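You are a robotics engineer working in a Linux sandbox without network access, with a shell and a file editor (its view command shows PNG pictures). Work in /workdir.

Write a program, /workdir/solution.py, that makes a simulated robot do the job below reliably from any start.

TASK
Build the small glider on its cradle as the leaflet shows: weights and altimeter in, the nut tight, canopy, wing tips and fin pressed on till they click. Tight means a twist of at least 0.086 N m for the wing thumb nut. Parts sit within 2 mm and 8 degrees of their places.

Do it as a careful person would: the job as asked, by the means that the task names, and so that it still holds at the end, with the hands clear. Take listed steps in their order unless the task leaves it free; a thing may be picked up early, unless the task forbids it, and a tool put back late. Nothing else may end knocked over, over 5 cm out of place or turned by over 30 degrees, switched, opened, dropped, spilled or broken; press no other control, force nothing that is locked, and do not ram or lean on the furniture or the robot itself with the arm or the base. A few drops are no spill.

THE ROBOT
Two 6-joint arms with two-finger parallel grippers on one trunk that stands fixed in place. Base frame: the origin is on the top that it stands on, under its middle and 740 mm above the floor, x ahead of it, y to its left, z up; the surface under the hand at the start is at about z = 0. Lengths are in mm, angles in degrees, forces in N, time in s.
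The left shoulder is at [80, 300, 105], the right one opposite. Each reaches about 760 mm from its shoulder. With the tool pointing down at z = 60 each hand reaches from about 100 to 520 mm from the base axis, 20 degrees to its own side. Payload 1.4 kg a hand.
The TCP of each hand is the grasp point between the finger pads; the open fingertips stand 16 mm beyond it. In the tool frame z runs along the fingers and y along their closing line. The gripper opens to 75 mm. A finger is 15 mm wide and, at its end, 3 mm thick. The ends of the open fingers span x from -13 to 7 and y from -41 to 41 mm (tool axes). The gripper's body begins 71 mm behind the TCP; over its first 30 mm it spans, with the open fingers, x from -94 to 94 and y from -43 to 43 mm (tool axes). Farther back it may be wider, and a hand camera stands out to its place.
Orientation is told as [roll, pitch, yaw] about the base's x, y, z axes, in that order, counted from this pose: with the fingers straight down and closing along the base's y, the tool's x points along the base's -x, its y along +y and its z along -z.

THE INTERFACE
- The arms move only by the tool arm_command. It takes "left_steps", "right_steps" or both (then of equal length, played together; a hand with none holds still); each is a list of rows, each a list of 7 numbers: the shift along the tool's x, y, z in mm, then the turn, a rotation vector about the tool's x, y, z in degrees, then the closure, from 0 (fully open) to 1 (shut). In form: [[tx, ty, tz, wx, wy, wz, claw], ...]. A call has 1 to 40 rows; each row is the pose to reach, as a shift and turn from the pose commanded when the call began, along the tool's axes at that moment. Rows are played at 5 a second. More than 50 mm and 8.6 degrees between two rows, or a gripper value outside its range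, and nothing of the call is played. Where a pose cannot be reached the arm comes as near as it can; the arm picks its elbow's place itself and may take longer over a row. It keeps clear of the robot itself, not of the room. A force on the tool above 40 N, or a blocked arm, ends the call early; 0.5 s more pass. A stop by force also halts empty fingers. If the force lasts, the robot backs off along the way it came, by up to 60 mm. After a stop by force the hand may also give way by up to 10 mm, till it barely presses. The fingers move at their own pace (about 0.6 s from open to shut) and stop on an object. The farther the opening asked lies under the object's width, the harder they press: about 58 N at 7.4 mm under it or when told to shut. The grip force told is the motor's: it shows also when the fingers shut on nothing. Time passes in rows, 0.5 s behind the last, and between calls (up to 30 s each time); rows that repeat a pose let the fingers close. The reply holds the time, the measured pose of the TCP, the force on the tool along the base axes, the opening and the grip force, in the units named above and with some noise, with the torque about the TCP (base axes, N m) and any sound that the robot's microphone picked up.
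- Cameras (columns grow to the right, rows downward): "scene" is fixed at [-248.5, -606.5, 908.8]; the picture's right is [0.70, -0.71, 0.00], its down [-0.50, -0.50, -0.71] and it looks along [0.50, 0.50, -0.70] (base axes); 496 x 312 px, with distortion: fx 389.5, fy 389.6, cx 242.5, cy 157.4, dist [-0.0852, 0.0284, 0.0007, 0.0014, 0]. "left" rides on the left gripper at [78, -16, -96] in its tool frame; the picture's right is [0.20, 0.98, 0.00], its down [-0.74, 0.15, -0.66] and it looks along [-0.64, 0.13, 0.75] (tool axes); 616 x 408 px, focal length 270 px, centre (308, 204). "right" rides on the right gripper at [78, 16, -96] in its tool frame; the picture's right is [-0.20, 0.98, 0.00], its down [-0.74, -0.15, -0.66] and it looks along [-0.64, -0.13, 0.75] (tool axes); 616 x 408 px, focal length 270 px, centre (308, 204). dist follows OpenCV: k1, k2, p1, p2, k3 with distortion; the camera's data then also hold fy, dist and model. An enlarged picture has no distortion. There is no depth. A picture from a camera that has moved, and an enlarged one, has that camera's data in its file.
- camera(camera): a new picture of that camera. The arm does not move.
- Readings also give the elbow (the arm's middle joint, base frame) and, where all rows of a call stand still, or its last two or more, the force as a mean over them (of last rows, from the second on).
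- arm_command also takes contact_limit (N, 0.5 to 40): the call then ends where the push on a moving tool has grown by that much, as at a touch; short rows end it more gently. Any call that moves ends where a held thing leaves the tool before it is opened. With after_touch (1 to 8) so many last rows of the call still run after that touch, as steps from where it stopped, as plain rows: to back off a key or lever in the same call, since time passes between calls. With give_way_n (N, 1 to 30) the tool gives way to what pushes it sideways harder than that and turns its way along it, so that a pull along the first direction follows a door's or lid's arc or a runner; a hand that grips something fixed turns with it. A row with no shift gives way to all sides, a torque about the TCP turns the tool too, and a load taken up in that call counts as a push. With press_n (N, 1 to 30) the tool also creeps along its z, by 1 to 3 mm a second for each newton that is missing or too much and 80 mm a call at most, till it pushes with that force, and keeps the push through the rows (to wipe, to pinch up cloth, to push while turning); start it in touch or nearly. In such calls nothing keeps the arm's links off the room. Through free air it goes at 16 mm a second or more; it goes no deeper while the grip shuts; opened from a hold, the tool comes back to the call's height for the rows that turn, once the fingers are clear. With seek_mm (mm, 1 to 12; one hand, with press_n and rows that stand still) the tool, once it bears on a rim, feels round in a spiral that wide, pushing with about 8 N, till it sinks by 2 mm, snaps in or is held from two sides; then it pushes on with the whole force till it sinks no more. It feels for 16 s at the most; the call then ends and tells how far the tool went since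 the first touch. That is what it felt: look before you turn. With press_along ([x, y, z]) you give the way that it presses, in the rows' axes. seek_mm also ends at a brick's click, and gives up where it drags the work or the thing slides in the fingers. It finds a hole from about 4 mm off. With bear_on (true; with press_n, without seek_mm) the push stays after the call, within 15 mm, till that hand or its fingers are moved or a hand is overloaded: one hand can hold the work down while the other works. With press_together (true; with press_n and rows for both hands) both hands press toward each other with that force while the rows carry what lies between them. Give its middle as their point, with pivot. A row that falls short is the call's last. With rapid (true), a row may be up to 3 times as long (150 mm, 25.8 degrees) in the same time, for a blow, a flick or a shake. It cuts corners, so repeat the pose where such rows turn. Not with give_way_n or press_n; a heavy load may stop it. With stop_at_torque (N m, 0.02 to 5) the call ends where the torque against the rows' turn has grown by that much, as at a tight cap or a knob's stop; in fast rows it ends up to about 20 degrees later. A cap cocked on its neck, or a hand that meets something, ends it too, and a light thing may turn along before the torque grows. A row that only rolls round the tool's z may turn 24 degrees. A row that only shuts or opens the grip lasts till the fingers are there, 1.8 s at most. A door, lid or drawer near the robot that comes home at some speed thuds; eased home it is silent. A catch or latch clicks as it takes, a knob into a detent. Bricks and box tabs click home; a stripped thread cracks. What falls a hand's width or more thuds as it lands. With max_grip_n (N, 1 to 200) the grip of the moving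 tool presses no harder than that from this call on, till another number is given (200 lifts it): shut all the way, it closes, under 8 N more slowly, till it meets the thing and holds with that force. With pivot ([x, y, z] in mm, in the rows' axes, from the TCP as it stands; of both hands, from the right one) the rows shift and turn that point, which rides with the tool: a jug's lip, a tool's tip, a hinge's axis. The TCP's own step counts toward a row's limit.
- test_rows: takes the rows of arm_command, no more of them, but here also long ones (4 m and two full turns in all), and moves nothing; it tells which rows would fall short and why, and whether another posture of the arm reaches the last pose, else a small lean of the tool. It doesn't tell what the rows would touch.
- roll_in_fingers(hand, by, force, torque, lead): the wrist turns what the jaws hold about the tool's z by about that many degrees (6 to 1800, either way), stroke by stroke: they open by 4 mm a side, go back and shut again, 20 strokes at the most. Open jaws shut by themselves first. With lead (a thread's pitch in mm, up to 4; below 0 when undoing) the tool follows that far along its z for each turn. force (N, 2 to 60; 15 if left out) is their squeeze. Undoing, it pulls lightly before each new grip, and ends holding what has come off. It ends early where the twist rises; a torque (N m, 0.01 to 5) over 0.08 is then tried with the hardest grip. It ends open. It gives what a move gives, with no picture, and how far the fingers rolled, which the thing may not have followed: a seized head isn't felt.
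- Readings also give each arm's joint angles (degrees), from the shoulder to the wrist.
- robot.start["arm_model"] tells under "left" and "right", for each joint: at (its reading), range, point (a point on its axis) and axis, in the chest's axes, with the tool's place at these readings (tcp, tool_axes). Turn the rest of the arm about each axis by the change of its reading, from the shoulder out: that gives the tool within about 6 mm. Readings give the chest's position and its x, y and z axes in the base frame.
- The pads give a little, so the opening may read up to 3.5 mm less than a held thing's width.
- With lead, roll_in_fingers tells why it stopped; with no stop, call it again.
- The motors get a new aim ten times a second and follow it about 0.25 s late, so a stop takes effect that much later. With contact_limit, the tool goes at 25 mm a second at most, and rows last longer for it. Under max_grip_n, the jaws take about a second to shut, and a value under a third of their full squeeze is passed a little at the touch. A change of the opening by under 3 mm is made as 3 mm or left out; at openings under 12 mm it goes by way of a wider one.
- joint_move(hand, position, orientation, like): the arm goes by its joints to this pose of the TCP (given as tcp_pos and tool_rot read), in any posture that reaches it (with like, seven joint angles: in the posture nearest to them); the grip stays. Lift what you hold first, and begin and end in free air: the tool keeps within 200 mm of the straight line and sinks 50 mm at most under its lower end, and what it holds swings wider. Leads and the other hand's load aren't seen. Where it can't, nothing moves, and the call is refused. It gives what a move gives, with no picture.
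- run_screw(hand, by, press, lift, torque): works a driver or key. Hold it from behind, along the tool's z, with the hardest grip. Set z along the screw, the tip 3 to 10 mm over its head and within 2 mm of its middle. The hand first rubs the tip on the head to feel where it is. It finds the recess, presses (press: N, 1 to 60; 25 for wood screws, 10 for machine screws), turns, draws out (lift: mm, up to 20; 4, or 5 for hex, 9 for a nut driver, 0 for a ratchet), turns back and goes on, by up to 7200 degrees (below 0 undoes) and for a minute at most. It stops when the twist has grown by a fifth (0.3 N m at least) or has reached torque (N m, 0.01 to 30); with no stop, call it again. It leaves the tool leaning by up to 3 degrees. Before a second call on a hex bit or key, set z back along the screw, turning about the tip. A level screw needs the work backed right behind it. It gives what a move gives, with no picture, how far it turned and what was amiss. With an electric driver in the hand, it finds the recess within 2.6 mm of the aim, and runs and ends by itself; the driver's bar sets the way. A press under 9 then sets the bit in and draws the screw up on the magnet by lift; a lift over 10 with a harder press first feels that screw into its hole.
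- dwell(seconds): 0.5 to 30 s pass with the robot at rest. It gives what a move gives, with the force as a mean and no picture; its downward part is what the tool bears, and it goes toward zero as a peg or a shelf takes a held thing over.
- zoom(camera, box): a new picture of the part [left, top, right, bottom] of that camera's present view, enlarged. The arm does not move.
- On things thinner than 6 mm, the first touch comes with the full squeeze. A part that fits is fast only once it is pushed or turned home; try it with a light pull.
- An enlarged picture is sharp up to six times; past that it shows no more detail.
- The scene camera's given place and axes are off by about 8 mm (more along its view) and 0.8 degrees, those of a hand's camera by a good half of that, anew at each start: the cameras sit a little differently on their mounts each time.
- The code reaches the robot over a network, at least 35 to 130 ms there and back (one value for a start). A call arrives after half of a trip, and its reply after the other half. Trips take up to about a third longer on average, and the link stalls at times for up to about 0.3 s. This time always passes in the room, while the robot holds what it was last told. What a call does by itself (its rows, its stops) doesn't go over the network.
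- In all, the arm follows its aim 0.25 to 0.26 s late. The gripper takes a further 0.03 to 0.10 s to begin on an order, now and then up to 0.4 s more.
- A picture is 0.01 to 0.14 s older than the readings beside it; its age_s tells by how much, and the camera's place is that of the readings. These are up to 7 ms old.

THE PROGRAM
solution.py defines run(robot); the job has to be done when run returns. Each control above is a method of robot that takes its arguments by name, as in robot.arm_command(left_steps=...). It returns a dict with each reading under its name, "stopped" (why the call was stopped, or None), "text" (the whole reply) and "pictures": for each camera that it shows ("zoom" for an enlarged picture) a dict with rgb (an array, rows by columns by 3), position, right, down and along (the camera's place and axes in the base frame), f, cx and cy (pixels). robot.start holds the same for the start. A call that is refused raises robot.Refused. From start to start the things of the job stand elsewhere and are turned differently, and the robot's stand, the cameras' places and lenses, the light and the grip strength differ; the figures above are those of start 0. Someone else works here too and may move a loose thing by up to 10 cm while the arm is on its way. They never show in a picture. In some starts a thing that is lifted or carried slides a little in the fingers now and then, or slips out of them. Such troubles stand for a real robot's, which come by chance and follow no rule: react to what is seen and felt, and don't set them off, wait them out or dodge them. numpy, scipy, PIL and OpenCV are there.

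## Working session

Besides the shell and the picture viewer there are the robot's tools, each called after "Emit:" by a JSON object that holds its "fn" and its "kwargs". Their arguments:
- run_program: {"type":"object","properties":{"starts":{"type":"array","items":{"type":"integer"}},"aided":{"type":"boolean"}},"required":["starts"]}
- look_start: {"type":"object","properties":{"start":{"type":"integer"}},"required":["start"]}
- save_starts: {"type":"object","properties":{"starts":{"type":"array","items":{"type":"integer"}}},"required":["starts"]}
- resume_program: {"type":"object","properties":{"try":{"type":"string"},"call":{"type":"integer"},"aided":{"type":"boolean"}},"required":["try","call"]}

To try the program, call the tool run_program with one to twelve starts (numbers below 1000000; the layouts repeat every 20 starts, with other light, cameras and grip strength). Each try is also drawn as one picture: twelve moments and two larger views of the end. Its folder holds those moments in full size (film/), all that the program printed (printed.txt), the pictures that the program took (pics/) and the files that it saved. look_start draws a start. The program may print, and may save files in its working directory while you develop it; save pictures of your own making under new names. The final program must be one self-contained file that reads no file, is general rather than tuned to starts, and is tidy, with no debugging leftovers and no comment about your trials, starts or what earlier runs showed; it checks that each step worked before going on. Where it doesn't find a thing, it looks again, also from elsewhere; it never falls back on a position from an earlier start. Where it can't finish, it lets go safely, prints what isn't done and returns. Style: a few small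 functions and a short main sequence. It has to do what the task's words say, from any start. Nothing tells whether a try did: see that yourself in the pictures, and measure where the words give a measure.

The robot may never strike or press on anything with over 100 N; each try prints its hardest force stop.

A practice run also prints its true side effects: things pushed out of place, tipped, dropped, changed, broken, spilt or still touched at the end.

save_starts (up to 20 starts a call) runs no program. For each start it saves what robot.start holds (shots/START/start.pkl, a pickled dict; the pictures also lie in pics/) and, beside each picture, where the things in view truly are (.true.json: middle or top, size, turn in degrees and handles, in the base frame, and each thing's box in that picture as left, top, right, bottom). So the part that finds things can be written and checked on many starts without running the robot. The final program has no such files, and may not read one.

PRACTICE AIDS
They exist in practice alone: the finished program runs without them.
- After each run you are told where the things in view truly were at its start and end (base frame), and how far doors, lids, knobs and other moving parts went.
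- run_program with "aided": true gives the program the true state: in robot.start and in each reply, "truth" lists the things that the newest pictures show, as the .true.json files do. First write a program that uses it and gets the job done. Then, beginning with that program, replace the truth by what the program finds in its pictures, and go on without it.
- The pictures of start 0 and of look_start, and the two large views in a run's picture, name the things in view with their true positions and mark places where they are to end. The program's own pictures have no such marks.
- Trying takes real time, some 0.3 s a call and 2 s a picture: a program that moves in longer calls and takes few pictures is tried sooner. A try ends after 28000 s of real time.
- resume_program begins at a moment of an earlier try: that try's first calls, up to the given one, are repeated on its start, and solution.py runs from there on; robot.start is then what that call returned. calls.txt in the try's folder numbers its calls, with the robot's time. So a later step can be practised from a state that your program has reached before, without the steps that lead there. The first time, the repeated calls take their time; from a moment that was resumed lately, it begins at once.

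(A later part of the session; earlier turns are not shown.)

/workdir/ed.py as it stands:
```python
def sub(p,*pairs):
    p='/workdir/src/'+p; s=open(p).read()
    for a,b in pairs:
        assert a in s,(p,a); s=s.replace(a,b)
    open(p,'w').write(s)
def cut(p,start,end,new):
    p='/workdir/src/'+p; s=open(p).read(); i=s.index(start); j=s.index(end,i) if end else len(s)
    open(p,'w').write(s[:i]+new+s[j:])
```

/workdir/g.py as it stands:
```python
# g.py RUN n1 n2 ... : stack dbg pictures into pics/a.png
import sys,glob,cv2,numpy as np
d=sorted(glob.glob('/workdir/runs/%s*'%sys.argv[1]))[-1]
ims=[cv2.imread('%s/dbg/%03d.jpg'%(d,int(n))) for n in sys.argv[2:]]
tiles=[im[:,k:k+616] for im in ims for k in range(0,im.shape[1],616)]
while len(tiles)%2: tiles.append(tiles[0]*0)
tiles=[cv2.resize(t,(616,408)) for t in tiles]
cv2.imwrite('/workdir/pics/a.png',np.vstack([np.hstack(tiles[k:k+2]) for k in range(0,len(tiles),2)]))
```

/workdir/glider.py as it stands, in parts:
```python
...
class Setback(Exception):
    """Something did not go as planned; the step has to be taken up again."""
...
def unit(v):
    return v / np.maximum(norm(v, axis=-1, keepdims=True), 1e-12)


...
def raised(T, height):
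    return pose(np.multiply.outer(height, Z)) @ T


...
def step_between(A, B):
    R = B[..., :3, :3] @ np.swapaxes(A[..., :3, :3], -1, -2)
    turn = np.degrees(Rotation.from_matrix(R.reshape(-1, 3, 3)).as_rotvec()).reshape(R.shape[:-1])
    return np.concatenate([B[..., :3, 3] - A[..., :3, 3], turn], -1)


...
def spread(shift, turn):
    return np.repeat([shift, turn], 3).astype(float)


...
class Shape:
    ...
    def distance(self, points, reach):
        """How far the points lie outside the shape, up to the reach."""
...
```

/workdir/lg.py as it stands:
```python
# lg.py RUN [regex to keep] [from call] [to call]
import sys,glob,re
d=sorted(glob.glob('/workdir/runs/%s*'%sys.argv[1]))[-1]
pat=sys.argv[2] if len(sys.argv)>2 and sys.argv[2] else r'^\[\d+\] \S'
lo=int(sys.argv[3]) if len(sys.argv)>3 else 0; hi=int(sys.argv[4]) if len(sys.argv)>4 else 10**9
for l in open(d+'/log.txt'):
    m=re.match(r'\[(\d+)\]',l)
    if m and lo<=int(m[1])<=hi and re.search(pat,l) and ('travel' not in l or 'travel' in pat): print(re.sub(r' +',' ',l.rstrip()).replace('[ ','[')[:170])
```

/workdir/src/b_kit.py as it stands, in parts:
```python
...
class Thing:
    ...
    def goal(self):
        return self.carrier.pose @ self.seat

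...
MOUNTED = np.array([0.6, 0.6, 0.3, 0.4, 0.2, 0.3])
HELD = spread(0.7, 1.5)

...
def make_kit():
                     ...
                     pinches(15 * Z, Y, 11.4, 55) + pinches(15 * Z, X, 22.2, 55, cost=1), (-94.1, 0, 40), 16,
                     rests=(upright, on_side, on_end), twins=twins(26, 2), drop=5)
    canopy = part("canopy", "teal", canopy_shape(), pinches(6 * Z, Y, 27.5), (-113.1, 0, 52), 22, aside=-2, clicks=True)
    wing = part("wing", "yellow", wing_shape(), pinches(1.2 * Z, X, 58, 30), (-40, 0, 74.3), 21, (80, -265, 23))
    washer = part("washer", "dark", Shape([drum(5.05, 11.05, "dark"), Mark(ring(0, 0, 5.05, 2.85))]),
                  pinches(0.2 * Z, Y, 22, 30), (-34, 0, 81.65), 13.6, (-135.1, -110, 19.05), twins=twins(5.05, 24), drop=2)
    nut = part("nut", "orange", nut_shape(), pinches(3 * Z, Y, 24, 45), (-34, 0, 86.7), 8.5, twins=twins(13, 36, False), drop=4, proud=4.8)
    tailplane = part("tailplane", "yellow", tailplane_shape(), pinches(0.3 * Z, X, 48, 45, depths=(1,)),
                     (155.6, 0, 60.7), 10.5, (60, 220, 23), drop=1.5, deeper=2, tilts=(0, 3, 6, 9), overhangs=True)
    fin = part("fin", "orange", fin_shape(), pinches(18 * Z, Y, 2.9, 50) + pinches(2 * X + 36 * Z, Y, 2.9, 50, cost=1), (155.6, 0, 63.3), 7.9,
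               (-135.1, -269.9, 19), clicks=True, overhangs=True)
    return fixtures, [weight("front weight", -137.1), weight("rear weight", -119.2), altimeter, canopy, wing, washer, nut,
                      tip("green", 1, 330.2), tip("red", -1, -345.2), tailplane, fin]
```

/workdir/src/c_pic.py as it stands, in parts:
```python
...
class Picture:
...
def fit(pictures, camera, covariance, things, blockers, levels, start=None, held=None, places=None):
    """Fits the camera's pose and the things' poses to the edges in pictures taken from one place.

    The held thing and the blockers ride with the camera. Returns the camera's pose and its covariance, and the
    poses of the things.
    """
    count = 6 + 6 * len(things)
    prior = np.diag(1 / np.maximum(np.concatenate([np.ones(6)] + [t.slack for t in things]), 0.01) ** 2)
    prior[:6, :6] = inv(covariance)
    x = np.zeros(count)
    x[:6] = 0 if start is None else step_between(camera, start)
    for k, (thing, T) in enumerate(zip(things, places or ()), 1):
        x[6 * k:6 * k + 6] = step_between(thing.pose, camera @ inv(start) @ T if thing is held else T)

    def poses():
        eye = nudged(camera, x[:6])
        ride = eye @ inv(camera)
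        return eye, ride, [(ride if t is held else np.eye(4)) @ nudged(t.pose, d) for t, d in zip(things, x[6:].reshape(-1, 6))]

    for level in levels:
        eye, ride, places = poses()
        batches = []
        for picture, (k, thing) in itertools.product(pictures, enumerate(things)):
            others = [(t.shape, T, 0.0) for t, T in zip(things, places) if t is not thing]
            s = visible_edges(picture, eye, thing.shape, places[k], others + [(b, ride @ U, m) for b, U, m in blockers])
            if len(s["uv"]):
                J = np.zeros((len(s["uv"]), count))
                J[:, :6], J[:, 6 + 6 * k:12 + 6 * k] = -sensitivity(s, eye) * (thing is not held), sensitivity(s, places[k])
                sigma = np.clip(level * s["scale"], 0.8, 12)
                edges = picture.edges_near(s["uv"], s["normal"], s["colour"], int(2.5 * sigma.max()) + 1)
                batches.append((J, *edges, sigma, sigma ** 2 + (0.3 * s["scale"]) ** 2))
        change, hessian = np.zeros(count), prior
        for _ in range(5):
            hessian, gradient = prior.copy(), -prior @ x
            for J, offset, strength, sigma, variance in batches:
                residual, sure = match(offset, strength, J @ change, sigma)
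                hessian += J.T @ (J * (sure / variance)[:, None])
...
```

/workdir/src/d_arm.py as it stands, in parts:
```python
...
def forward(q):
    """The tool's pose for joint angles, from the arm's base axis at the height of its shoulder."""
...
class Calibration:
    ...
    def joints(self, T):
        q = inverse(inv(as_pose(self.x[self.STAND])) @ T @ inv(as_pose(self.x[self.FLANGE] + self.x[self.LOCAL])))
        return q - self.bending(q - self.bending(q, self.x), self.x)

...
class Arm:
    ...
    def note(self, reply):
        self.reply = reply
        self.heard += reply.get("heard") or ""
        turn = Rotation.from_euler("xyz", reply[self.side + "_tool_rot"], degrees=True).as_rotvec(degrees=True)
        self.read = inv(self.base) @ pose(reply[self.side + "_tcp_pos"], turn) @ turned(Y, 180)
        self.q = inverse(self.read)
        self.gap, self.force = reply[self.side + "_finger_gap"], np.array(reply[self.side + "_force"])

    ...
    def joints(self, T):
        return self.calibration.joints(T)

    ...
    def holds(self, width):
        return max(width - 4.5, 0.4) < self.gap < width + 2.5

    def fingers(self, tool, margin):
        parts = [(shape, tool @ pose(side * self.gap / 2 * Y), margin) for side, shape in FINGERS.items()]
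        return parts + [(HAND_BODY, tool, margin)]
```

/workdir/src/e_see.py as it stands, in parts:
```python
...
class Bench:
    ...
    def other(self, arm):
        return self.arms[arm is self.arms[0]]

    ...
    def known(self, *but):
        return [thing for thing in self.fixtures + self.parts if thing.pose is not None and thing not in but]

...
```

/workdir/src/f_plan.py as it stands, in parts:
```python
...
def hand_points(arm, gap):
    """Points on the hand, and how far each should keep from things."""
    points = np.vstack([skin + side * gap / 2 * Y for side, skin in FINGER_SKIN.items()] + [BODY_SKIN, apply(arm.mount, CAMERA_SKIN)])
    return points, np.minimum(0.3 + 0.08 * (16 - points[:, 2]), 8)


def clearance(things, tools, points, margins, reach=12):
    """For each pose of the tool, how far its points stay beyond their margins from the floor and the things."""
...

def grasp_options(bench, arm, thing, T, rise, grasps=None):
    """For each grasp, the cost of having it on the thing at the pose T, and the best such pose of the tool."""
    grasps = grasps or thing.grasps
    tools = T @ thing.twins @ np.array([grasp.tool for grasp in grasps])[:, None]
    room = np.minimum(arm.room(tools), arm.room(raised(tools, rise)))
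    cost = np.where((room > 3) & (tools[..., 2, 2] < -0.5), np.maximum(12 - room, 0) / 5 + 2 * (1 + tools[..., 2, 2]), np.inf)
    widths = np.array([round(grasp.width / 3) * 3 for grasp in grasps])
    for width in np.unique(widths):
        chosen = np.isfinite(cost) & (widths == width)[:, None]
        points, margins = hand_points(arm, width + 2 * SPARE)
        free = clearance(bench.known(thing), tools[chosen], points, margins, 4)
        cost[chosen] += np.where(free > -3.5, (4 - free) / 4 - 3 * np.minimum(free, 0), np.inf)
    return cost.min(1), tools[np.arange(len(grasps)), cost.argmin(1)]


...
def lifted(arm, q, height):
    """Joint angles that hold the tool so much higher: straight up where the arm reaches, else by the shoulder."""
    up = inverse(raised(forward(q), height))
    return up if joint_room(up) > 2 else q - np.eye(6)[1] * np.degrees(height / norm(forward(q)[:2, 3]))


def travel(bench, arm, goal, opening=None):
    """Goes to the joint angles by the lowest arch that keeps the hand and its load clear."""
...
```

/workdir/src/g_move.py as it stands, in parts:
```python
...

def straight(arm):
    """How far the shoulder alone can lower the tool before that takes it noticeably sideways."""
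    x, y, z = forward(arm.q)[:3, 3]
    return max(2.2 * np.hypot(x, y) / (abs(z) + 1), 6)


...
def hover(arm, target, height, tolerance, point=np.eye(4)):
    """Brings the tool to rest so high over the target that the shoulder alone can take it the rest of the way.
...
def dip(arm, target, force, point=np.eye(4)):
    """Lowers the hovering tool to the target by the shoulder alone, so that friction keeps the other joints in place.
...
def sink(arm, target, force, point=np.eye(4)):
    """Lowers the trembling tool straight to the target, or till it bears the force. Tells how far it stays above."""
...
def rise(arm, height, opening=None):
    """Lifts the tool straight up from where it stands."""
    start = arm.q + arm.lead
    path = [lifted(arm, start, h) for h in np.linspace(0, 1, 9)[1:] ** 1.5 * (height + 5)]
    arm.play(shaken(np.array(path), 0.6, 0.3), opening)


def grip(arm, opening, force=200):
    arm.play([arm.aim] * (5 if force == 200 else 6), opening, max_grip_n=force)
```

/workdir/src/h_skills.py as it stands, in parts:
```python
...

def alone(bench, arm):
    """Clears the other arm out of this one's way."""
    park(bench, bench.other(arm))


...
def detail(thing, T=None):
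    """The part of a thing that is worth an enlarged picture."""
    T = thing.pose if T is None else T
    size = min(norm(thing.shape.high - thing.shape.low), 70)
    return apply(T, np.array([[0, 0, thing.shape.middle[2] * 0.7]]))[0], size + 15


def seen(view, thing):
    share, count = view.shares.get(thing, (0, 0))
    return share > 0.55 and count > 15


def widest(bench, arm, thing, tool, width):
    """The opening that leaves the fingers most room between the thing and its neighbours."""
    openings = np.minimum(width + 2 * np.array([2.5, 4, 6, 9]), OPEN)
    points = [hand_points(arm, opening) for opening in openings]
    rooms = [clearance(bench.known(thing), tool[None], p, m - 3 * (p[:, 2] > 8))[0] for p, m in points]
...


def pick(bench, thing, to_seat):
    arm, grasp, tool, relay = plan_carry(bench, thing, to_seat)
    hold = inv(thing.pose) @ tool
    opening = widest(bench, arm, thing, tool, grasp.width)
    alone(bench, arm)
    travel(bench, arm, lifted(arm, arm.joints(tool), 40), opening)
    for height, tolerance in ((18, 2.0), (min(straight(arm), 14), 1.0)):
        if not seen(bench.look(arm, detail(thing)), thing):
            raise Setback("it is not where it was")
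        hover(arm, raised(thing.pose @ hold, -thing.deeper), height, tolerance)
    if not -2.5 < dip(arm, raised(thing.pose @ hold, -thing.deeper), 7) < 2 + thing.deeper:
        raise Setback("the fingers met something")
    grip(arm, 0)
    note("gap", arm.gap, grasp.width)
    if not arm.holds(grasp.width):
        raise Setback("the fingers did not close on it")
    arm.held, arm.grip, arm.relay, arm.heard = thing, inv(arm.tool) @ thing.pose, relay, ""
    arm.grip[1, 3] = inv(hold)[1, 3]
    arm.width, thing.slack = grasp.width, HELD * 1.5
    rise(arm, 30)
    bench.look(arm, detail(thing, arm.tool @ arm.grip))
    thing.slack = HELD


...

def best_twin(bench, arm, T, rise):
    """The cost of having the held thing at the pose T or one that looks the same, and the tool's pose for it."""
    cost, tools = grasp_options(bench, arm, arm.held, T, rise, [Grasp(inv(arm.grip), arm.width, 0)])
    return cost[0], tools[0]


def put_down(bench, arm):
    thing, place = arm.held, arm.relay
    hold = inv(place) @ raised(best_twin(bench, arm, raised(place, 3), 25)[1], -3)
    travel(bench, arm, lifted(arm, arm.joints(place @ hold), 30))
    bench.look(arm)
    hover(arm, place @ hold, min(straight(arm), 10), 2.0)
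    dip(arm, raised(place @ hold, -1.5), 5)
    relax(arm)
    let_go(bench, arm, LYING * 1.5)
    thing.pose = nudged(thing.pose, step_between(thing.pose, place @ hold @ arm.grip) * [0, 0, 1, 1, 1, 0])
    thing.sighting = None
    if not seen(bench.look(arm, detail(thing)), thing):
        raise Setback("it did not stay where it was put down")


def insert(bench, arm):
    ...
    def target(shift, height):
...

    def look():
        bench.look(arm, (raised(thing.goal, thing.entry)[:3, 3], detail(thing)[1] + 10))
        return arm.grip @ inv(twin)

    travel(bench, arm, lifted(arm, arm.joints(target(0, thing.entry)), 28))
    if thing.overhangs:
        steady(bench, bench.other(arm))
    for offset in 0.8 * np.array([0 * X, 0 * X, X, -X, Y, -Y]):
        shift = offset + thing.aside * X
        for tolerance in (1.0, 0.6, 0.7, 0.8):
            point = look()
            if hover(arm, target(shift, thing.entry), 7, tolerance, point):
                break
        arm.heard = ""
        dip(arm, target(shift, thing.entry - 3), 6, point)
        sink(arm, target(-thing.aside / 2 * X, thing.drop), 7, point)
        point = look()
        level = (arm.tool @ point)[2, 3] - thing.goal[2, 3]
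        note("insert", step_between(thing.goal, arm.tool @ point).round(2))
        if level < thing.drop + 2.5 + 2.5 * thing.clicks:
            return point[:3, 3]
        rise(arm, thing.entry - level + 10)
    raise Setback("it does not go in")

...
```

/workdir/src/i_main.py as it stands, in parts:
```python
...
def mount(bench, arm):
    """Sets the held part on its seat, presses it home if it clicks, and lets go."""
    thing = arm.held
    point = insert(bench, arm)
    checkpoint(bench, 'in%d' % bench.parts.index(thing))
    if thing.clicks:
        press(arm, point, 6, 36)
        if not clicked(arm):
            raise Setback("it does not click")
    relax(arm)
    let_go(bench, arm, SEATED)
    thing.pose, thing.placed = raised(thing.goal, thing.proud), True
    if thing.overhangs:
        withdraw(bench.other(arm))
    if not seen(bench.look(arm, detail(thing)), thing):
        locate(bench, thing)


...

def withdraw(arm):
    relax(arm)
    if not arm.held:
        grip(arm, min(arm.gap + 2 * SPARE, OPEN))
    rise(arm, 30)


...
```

View /workdir/runs/032_start0/film.png

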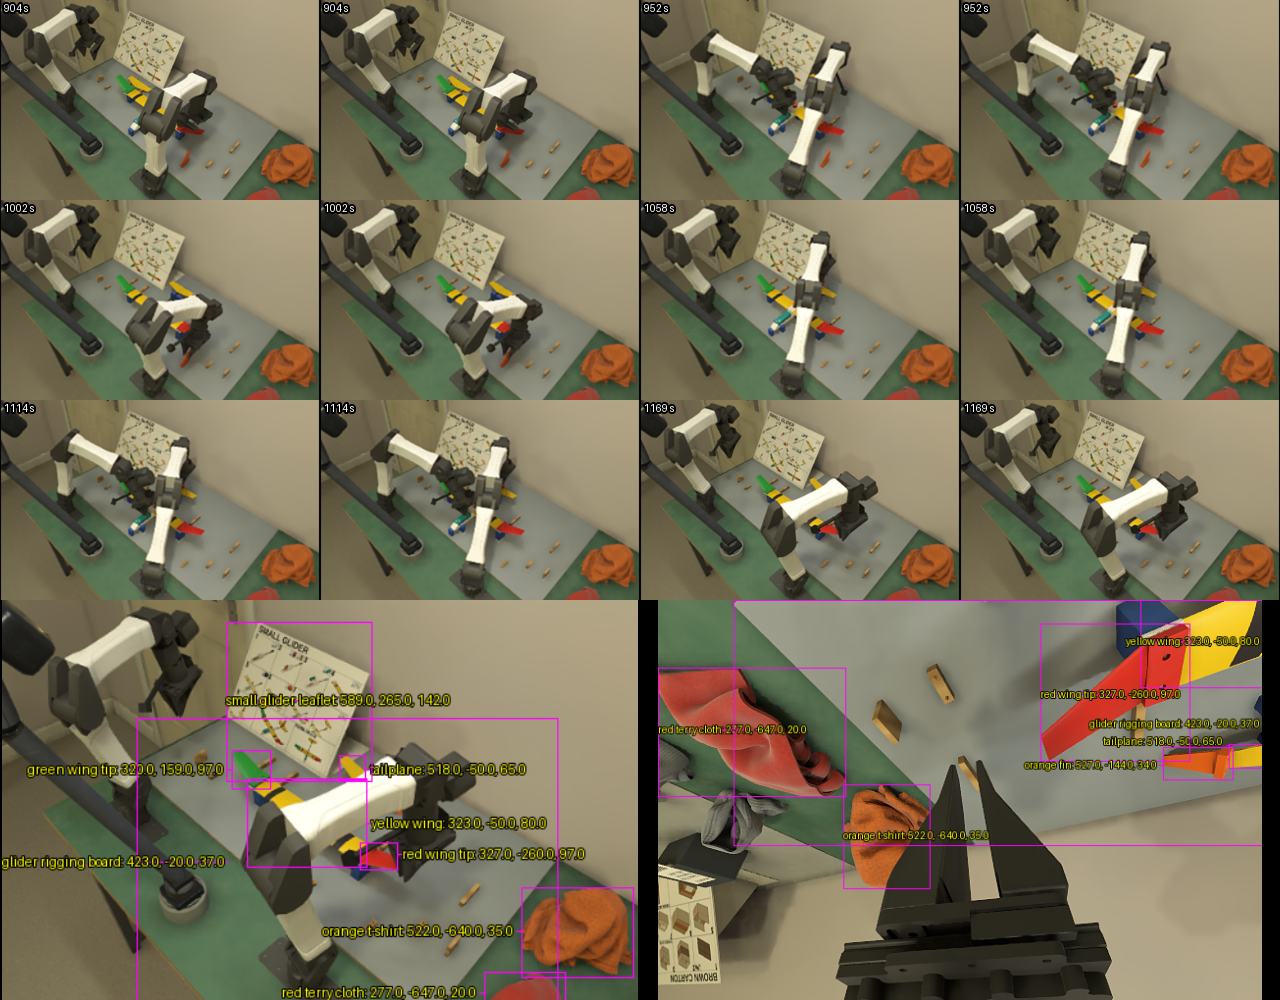

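```bash
cd /workdir; python lg.py 032 travel 730 740; python g.py 032 120 130 131
```

```text
[734] travel left 1 0.0
[735] travel right 36 -1.3
```

View /workdir/pics/a.png

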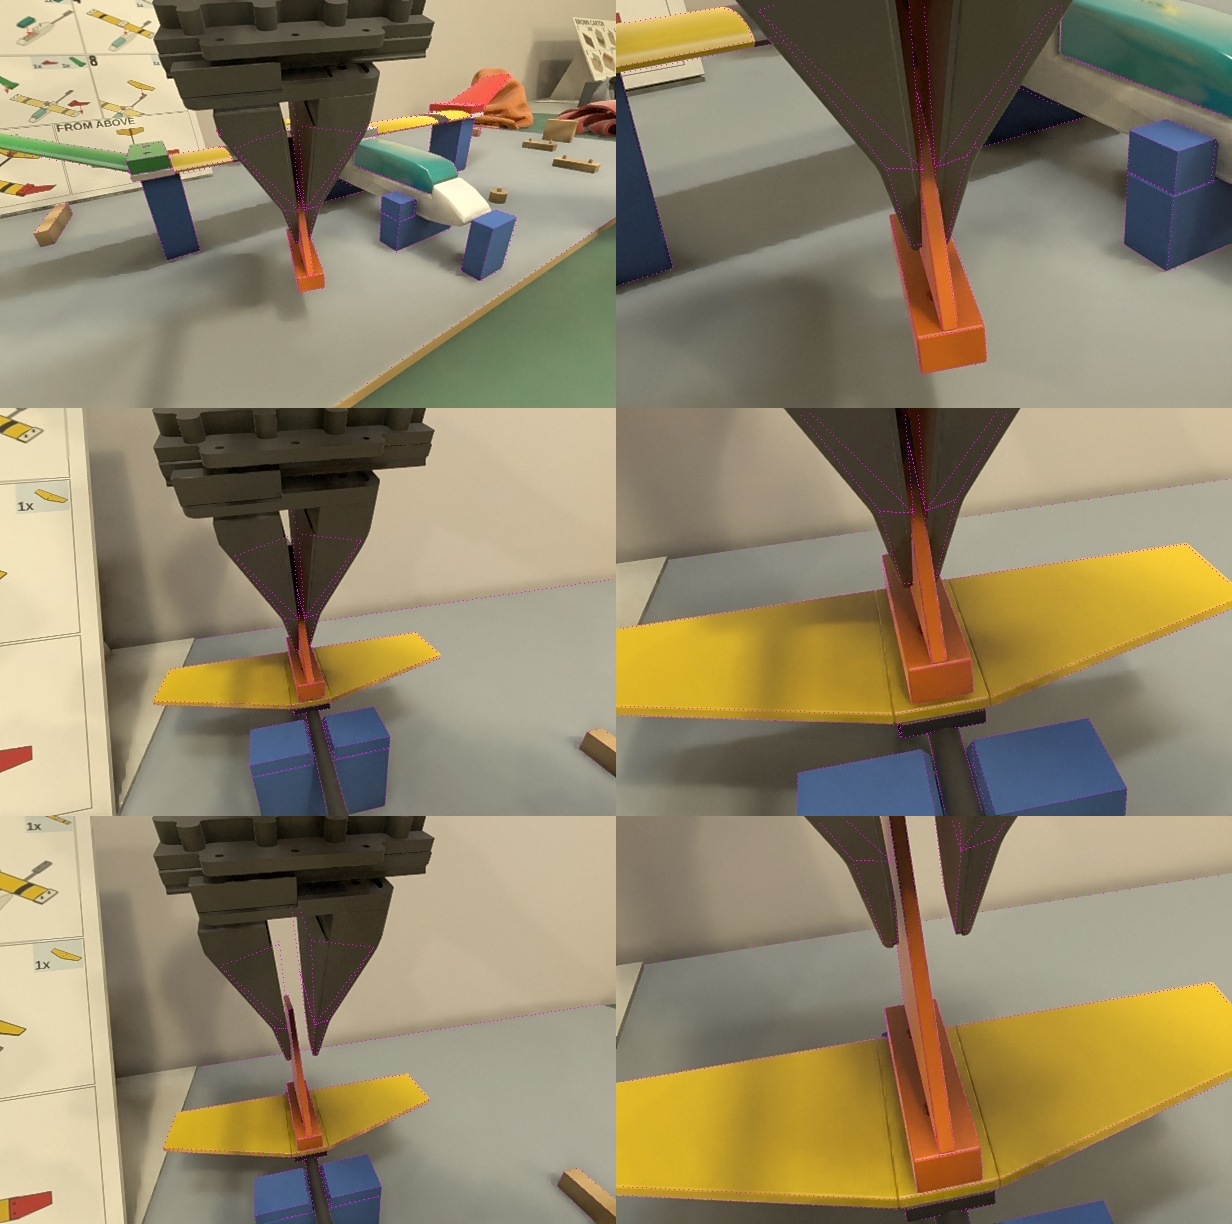

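```bash
cd /workdir; cat > e.py <<'EOF'
from ed import *
sub('c_pic.py',('''    The held thing and the blockers ride with the camera. Returns the camera's pose and its covariance, and the
    poses of the things.
    """
    count = 6 + 6 * len(things)
    prior = np.diag(1 / np.maximum(np.concatenate([np.ones(6)] + [t.slack for t in things]), 0.01) ** 2)''',
'''    The held thing and the blockers ride with the camera. The last unknown lets the held thing look a little swollen or
    shrunk, which would else be taken for its distance. Returns the camera's pose and covariance, and the things' poses.
    """
    count = 7 + 6 * len(things)
    prior = np.diag(1 / np.maximum(np.concatenate([np.ones(6), *[t.slack for t in things], [0.3]]), 0.01) ** 2)'''),
('x[6:].reshape','x[6:-1].reshape'),
('''        batches = []
''','''        batches, x[-1] = [], 0
'''),
('''                sigma = np.clip(level''','''                J[:, -1] = s["scale"] * s["rim"] * (thing is held)
                sigma = np.clip(level'''))
sub('b_kit.py',('HELD = spread(0.7, 1.5)','''GRIPPED = np.array([2, 2, 0.15, 1, 1, 4])
HELD = np.array([0.35, 0.35, 0.7, 1, 1, 1])'''),('drop=1.5, deeper=2','drop=3.5, deeper=2'))
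sub('f_plan.py',('''def grasp_options(''','''def headroom(bench, arm, tool):
    """How far over a pose the tool has to be to have nothing between its fingers."""
    heights = np.array([30, 45, 60, 75])
    return heights[np.argmax(clearance(bench.known(arm.held), raised(tool, heights), *hand_points(arm, 0)) > 5)]


def grasp_options('''))
cut('h_skills.py','''    alone(bench, arm)
    travel(bench, arm, lifted(arm, arm.joints(tool), 40)''','def best_twin','''    top = headroom(bench, arm, tool)
    alone(bench, arm)
    travel(bench, arm, lifted(arm, arm.joints(tool), top + 10), opening)
    last = min(straight(arm.joints(tool)), 14)
    for height, tolerance in ((top - 10 - last, 2.0), (-thing.deeper, 1.0)):
        if not seen(bench.look(arm, detail(thing)), thing):
            raise Setback("it is not where it was")
        hover(arm, raised(thing.pose @ hold, height), last, tolerance)
    if not -2.5 < dip(arm, raised(thing.pose @ hold, -thing.deeper), 7) < 2 + thing.deeper:
        raise Setback("the fingers met something")
    grip(arm, 0)
    note("gap", arm.gap, grasp.width)
    if not arm.holds(grasp.width):
        raise Setback("the fingers did not close on it")
    thing.slack = GRIPPED
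    view = bench.look(arm, detail(thing))
    arm.held, arm.grip = thing, arm.mount @ inv(view.camera) @ thing.pose
    note("grip", step_between(inv(hold), arm.grip), seen(view, thing))
    arm.width, arm.relay, arm.heard, thing.slack = grasp.width, relay, "", HELD
    rise(arm, 30)


def let_go(bench, arm, slack):
    thing = arm.held
    thing.pose, thing.slack, arm.held = arm.tool @ arm.grip, slack, None
    grip(arm, widest(bench, arm, thing, arm.tool, arm.width))
    rise(arm, headroom(bench, arm, arm.tool))


''')
sub('h_skills.py',('min(straight(arm), 10)','min(straight(arm.q), 10)'),
('''    for offset in 0.8 * np.array([0 * X, 0 * X, X, -X, Y, -Y]):
''','''    depth = unit((thing.goal[:3, 3] - (arm.tool @ arm.mount)[:3, 3]) * [1, 1, 0])
    for offset in [k * depth for k in (0, 1.3, -1.3, 2.6, -2.6)] + [k * np.cross(Z, depth) for k in (1.2, -1.2)]:
'''),
('''sink(arm, target(-thing.aside / 2 * X, thing.drop)''','''sink(arm, target(offset - thing.aside / 2 * X, thing.drop)'''))
sub('g_move.py',('def straight(arm):','def straight(q):'),('forward(arm.q)[:3, 3]\n    return max(2.2','forward(q)[:3, 3]\n    return max(2.2'))
sub('i_main.py',('def withdraw(arm):','def withdraw(bench, arm):'),('withdraw(arm)','withdraw(bench, arm)'),('withdraw(bench.other(arm))','withdraw(bench, bench.other(arm))'),
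('''OPEN))
    rise(arm, 30)''','''OPEN))
    rise(arm, headroom(bench, arm, arm.tool))'''))
EOF
python e.py; python build.py; : > resume.txt
```

```text
(no output)
```

Emit:
{"fn": "run_program", "kwargs": {"starts": [21,25,30,33]}}

```text
start 21: the program ran to its end; ended at 1314 s after 850 calls; force stops 0; side effects: rig fin is still touched; picture: runs/033_start21/film.png
truly, at the start (base frame, mm): altimeter middle [359.0, 30.0, 22.0], turned -78.0 degrees; yellow wing middle [493.0, -365.0, 29.0], turned -90.0 degrees; black wing washer middle [278.0, -210.0, 22.0], turned -90.0 degrees; tailplane middle [473.0, 120.0, 25.0], turned -90.0 degrees; teal canopy middle [359.0, 130.0, 20.0], turned 0.0 degrees; wing thumb nut middle [424.0, -289.0, 16.0], turned 114.0 degrees; green wing tip middle [348.0, 272.0, 38.0], turned -90.0 degrees; red wing tip middle [348.0, -487.0, 38.0], turned -90.0 degrees; white fuselage middle [413.0, -100.0, 65.0], turned -90.0 degrees; small glider leaflet middle [639.0, 215.0, 142.0], turned -90.0 degrees; glider rigging board middle [473.0, -70.0, 37.0], turned -90.0 degrees; red terry cloth middle [327.0, -697.0, 20.0], its own corners [[317.0, -671.0, 3.0], [431.0, -672.0, 3.0], [440.0, -700.0, 3.0], [245.0, -630.0, 3.0]], 26% lying open; orange t-shirt middle [572.0, -690.0, 35.0], its own corners (two of the hem, then the upper outer ends) [[491.0, -685.0, 2.0], [567.0, -667.0, 1.0], [588.0, -788.0, 1.0], [511.0, -617.0, 3.0]], the middle of its top edge [664.0, -743.0, 2.0], 17% lying open
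truly, at the end (base frame, mm): yellow wing middle [373.0, -100.0, 80.0], turned -90.0 degrees; black wing washer middle [379.0, -100.0, 84.0], turned 120.0 degrees; tailplane middle [569.0, -100.0, 63.0], turned -90.0 degrees; teal canopy middle [301.0, -100.0, 63.0], turned -90.0 degrees; wing thumb nut middle [380.0, -100.0, 93.0], turned -131.0 degrees; green wing tip middle [374.0, 109.0, 97.0], turned -90.0 degrees; red wing tip middle [372.0, -310.0, 98.0], turned -90.0 degrees; orange fin middle [467.0, -18.0, 155.0], turned -90.0 degrees; white fuselage middle [414.0, -100.0, 65.0], turned -90.0 degrees; glider rigging board middle [473.0, -70.0, 37.0], turned -90.0 degrees; small glider leaflet middle [639.0, 215.0, 142.0], turned -90.0 degrees
canopy: it is not where it was
nut: it is not where it was
red wing tip: it does not click
red wing tip: it does not click
fin: the arm fell short
fin: the arm fell short
fin: the arm fell short
fin: the arm fell short
fin: the arm fell short
fin: the arm fell short
giving up on the fin
left hand: the arm fell short
right hand: the arm fell short
Not done: fin
real 1631 s, cpu 52 s

start 25: the program ran to its end; ended at 1670 s after 1179 calls; force stops 0; side effects: none; picture: runs/033_start25/film.png
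truly, at the start (base frame, mm): altimeter middle [396.0, 64.0, 22.0], turned 160.0 degrees; yellow wing middle [493.0, -265.0, 29.0], turned -90.0 degrees; black wing washer middle [278.0, -110.0, 22.0], turned -90.0 degrees; tailplane middle [473.0, 220.0, 25.0], turned -90.0 degrees; teal canopy middle [273.0, 189.0, 20.0], turned 98.0 degrees; wing thumb nut middle [543.0, 43.0, 16.0], turned 171.0 degrees; green wing tip middle [348.0, 372.0, 38.0], turned -90.0 degrees; red wing tip middle [348.0, -387.0, 38.0], turned -90.0 degrees; orange fin middle [281.0, -270.0, 53.0], turned -90.0 degrees; small glider leaflet middle [639.0, 315.0, 142.0], turned -90.0 degrees; glider rigging board middle [473.0, 30.0, 37.0], turned -90.0 degrees; white fuselage middle [413.0, 0.0, 65.0], turned -90.0 degrees; red terry cloth middle [327.0, -597.0, 20.0], its own corners [[317.0, -571.0, 3.0], [431.0, -572.0, 3.0], [440.0, -600.0, 3.0], [245.0, -530.0, 3.0]], 26% lying open; orange t-shirt middle [572.0, -590.0, 35.0], its own corners (two of the hem, then the upper outer ends) [[491.0, -585.0, 2.0], [567.0, -567.0, 1.0], [588.0, -688.0, 1.0], [511.0, -517.0, 3.0]], the middle of its top edge [664.0, -643.0, 2.0], 17% lying open
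truly, at the end (base frame, mm): brass nose weight middle [276.0, -1.0, 53.0], turned -48.0 degrees; brass nose weight middle [294.0, 0.0, 53.0], turned -164.0 degrees; altimeter middle [259.0, 89.0, 22.0], turned 83.0 degrees; yellow wing middle [493.0, -265.0, 29.0], turned -90.0 degrees; black wing washer middle [278.0, -110.0, 22.0], turned -90.0 degrees; tailplane middle [473.0, 220.0, 25.0], turned -90.0 degrees; teal canopy middle [273.0, 189.0, 20.0], turned 98.0 degrees; wing thumb nut middle [543.0, 43.0, 16.0], turned 171.0 degrees; green wing tip middle [348.0, 371.0, 38.0], turned -90.0 degrees; red wing tip middle [348.0, -387.0, 38.0], turned -90.0 degrees; orange fin middle [281.0, -270.0, 53.0], turned -90.0 degrees; red terry cloth middle [327.0, -597.0, 20.0], its own corners [[317.0, -571.0, 3.0], [431.0, -572.0, 3.0], [440.0, -600.0, 3.0], [245.0, -530.0, 3.0]], 26% lying open; small glider leaflet middle [639.0, 315.0, 142.0], turned -90.0 degrees; white fuselage middle [413.0, 0.0, 65.0], turned -90.0 degrees; orange t-shirt middle [572.0, -590.0, 35.0], its own corners (two of the hem, then the upper outer ends) [[491.0, -585.0, 2.0], [567.0, -567.0, 1.0], [588.0, -688.0, 1.0], [511.0, -517.0, 3.0]], the middle of its top edge [664.0, -643.0, 2.0], 17% lying open; glider rigging board middle [473.0, 30.0, 37.0], turned -90.0 degrees
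altimeter: it does not go in
altimeter: it does not go in
altimeter: it does not go in
altimeter: it does not go in
altimeter: it does not go in
altimeter: it does not go in
giving up on the altimeter
Not done: altimeter, canopy, wing, washer, nut, green wing tip, red wing tip, tailplane, fin
real 2095 s, cpu 65 s

start 30: the program ran to its end; ended at 1522 s after 1110 calls; force stops 0; side effects: none; picture: runs/033_start30/film.png
truly, at the start (base frame, mm): brass nose weight middle [150.0, -105.0, 13.0], turned -72.0 degrees; brass nose weight middle [213.0, -53.0, 22.0], turned -14.0 degrees; altimeter middle [410.0, 77.0, 22.0], turned -55.0 degrees; yellow wing middle [493.0, -415.0, 29.0], turned -90.0 degrees; black wing washer middle [278.0, -260.0, 22.0], turned -90.0 degrees; tailplane middle [473.0, 70.0, 25.0], turned -90.0 degrees; green wing tip middle [348.0, 222.0, 38.0], turned -90.0 degrees; red wing tip middle [348.0, -537.0, 38.0], turned -90.0 degrees; orange fin middle [281.0, -420.0, 53.0], turned -90.0 degrees; small glider leaflet middle [639.0, 165.0, 142.0], turned -90.0 degrees; red terry cloth middle [327.0, -747.0, 20.0], its own corners [[317.0, -721.0, 3.0], [431.0, -722.0, 3.0], [440.0, -750.0, 3.0], [245.0, -680.0, 3.0]], 26% lying open; white fuselage middle [413.0, -150.0, 65.0], turned -90.0 degrees; yellow polishing cloth middle [83.0, -899.0, 24.0], its own corners [[163.0, -875.0, 3.0], [142.0, -949.0, 10.0], [102.0, -955.0, 1.0], [57.0, -816.0, 2.0]], 22% lying open; grey sock middle [261.0, -920.0, 29.0], its own corners (two of the hem, then the upper outer ends) [[235.0, -956.0, 5.0], [290.0, -904.0, 9.0], [248.0, -885.0, 10.0], [293.0, -879.0, 10.0]], the middle of its top edge [259.0, -959.0,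 35.0], 21% lying open; glider rigging board middle [473.0, -120.0, 37.0], turned -90.0 degrees; orange t-shirt middle [572.0, -740.0, 35.0], its own corners (two of the hem, then the upper outer ends) [[491.0, -735.0, 2.0], [567.0, -717.0, 1.0], [588.0, -838.0, 1.0], [511.0, -667.0, 3.0]], the middle of its top edge [664.0, -793.0, 2.0], 17% lying open
truly, at the end (base frame, mm): brass nose weight middle [295.0, -149.0, 53.0], turned -102.0 degrees; brass nose weight middle [277.0, -149.0, 53.0], turned -27.0 degrees; altimeter middle [278.0, -41.0, 22.0], turned -80.0 degrees; yellow wing middle [493.0, -415.0, 29.0], turned -90.0 degrees; black wing washer middle [278.0, -260.0, 22.0], turned -90.0 degrees; tailplane middle [473.0, 70.0, 25.0], turned -90.0 degrees; teal canopy middle [280.0, 64.0, 20.0], turned 165.0 degrees; wing thumb nut middle [426.0, -391.0, 16.0], turned -59.0 degrees; green wing tip middle [348.0, 222.0, 38.0], turned -90.0 degrees; red wing tip middle [348.0, -536.0, 38.0], turned -90.0 degrees; orange fin middle [281.0, -420.0, 53.0], turned -90.0 degrees; white fuselage middle [414.0, -149.0, 65.0], turned -90.0 degrees; glider rigging board middle [473.0, -120.0, 37.0], turned -90.0 degrees; small glider leaflet middle [639.0, 165.0, 142.0], turned -90.0 degrees; red terry cloth middle [327.0, -747.0, 20.0], its own corners [[317.0, -721.0, 3.0], [431.0, -722.0, 3.0], [440.0, -750.0, 3.0], [245.0, -680.0, 3.0]], 26% lying open
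altimeter: it does not go in
altimeter: it does not go in
altimeter: it does not go in
altimeter: it does not go in
altimeter: it does not go in
altimeter: it does not go in
giving up on the altimeter
Not done: altimeter, canopy, wing, washer, nut, green wing tip, red wing tip, tailplane, fin
real 1985 s, cpu 68 s

start 33: the program ran to its end; ended at 1340 s after 1031 calls; force stops 0; side effects: none; picture: runs/033_start33/film.png
truly, at the start (base frame, mm): brass nose weight middle [146.0, 132.0, 13.0], turned -149.0 degrees; brass nose weight middle [147.0, 177.0, 13.0], turned -118.0 degrees; altimeter middle [265.0, 18.0, 22.0], turned 61.0 degrees; yellow wing middle [443.0, -365.0, 29.0], turned -90.0 degrees; black wing washer middle [228.0, -210.0, 22.0], turned -90.0 degrees; tailplane middle [423.0, 120.0, 25.0], turned -90.0 degrees; teal canopy middle [220.0, 176.0, 20.0], turned -15.0 degrees; wing thumb nut middle [320.0, -182.0, 16.0], turned 7.0 degrees; green wing tip middle [298.0, 272.0, 38.0], turned -90.0 degrees; red wing tip middle [298.0, -487.0, 38.0], turned -90.0 degrees; orange fin middle [231.0, -370.0, 53.0], turned -90.0 degrees; small glider leaflet middle [589.0, 215.0, 142.0], turned -90.0 degrees; white fuselage middle [363.0, -100.0, 65.0], turned -90.0 degrees; glider rigging board middle [423.0, -70.0, 37.0], turned -90.0 degrees; orange t-shirt middle [522.0, -690.0, 35.0], its own corners (two of the hem, then the upper outer ends) [[441.0, -685.0, 2.0], [517.0, -667.0, 1.0], [538.0, -788.0, 1.0], [461.0, -617.0, 3.0]], the middle of its top edge [614.0, -743.0, 2.0], 17% lying open; red terry cloth middle [277.0, -697.0, 20.0], its own corners [[267.0, -671.0, 3.0], [381.0, -672.0, 3.0], [390.0, -700.0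, 3.0], [195.0, -630.0, 3.0]], 26% lying open
truly, at the end (base frame, mm): brass nose weight middle [245.0, -99.0, 53.0], turned -164.0 degrees; brass nose weight middle [227.0, -100.0, 53.0], turned 62.0 degrees; altimeter middle [224.0, 9.0, 22.0], turned -80.0 degrees; yellow wing middle [443.0, -365.0, 29.0], turned -90.0 degrees; black wing washer middle [228.0, -210.0, 22.0], turned -90.0 degrees; tailplane middle [423.0, 120.0, 25.0], turned -90.0 degrees; wing thumb nut middle [320.0, -182.0, 16.0], turned 7.0 degrees; green wing tip middle [298.0, 271.0, 38.0], turned -90.0 degrees; red wing tip middle [298.0, -486.0, 38.0], turned -90.0 degrees; orange fin middle [231.0, -370.0, 53.0], turned -90.0 degrees; white fuselage middle [364.0, -100.0, 65.0], turned -90.0 degrees; small glider leaflet middle [589.0, 215.0, 142.0], turned -90.0 degrees; glider rigging board middle [423.0, -70.0, 37.0], turned -90.0 degrees; red terry cloth middle [277.0, -697.0, 20.0], its own corners [[267.0, -671.0, 3.0], [381.0, -672.0, 3.0], [390.0, -700.0, 3.0], [195.0, -630.0, 3.0]], 26% lying open
altimeter: it does not go in
altimeter: it does not go in
altimeter: it does not go in
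altimeter: it does not go in
altimeter: it does not go in
altimeter: it does not go in
giving up on the altimeter
Not done: altimeter, canopy, wing, washer, nut, green wing tip, red wing tip, tailplane, fin
real 1611 s, cpu 64 s
```

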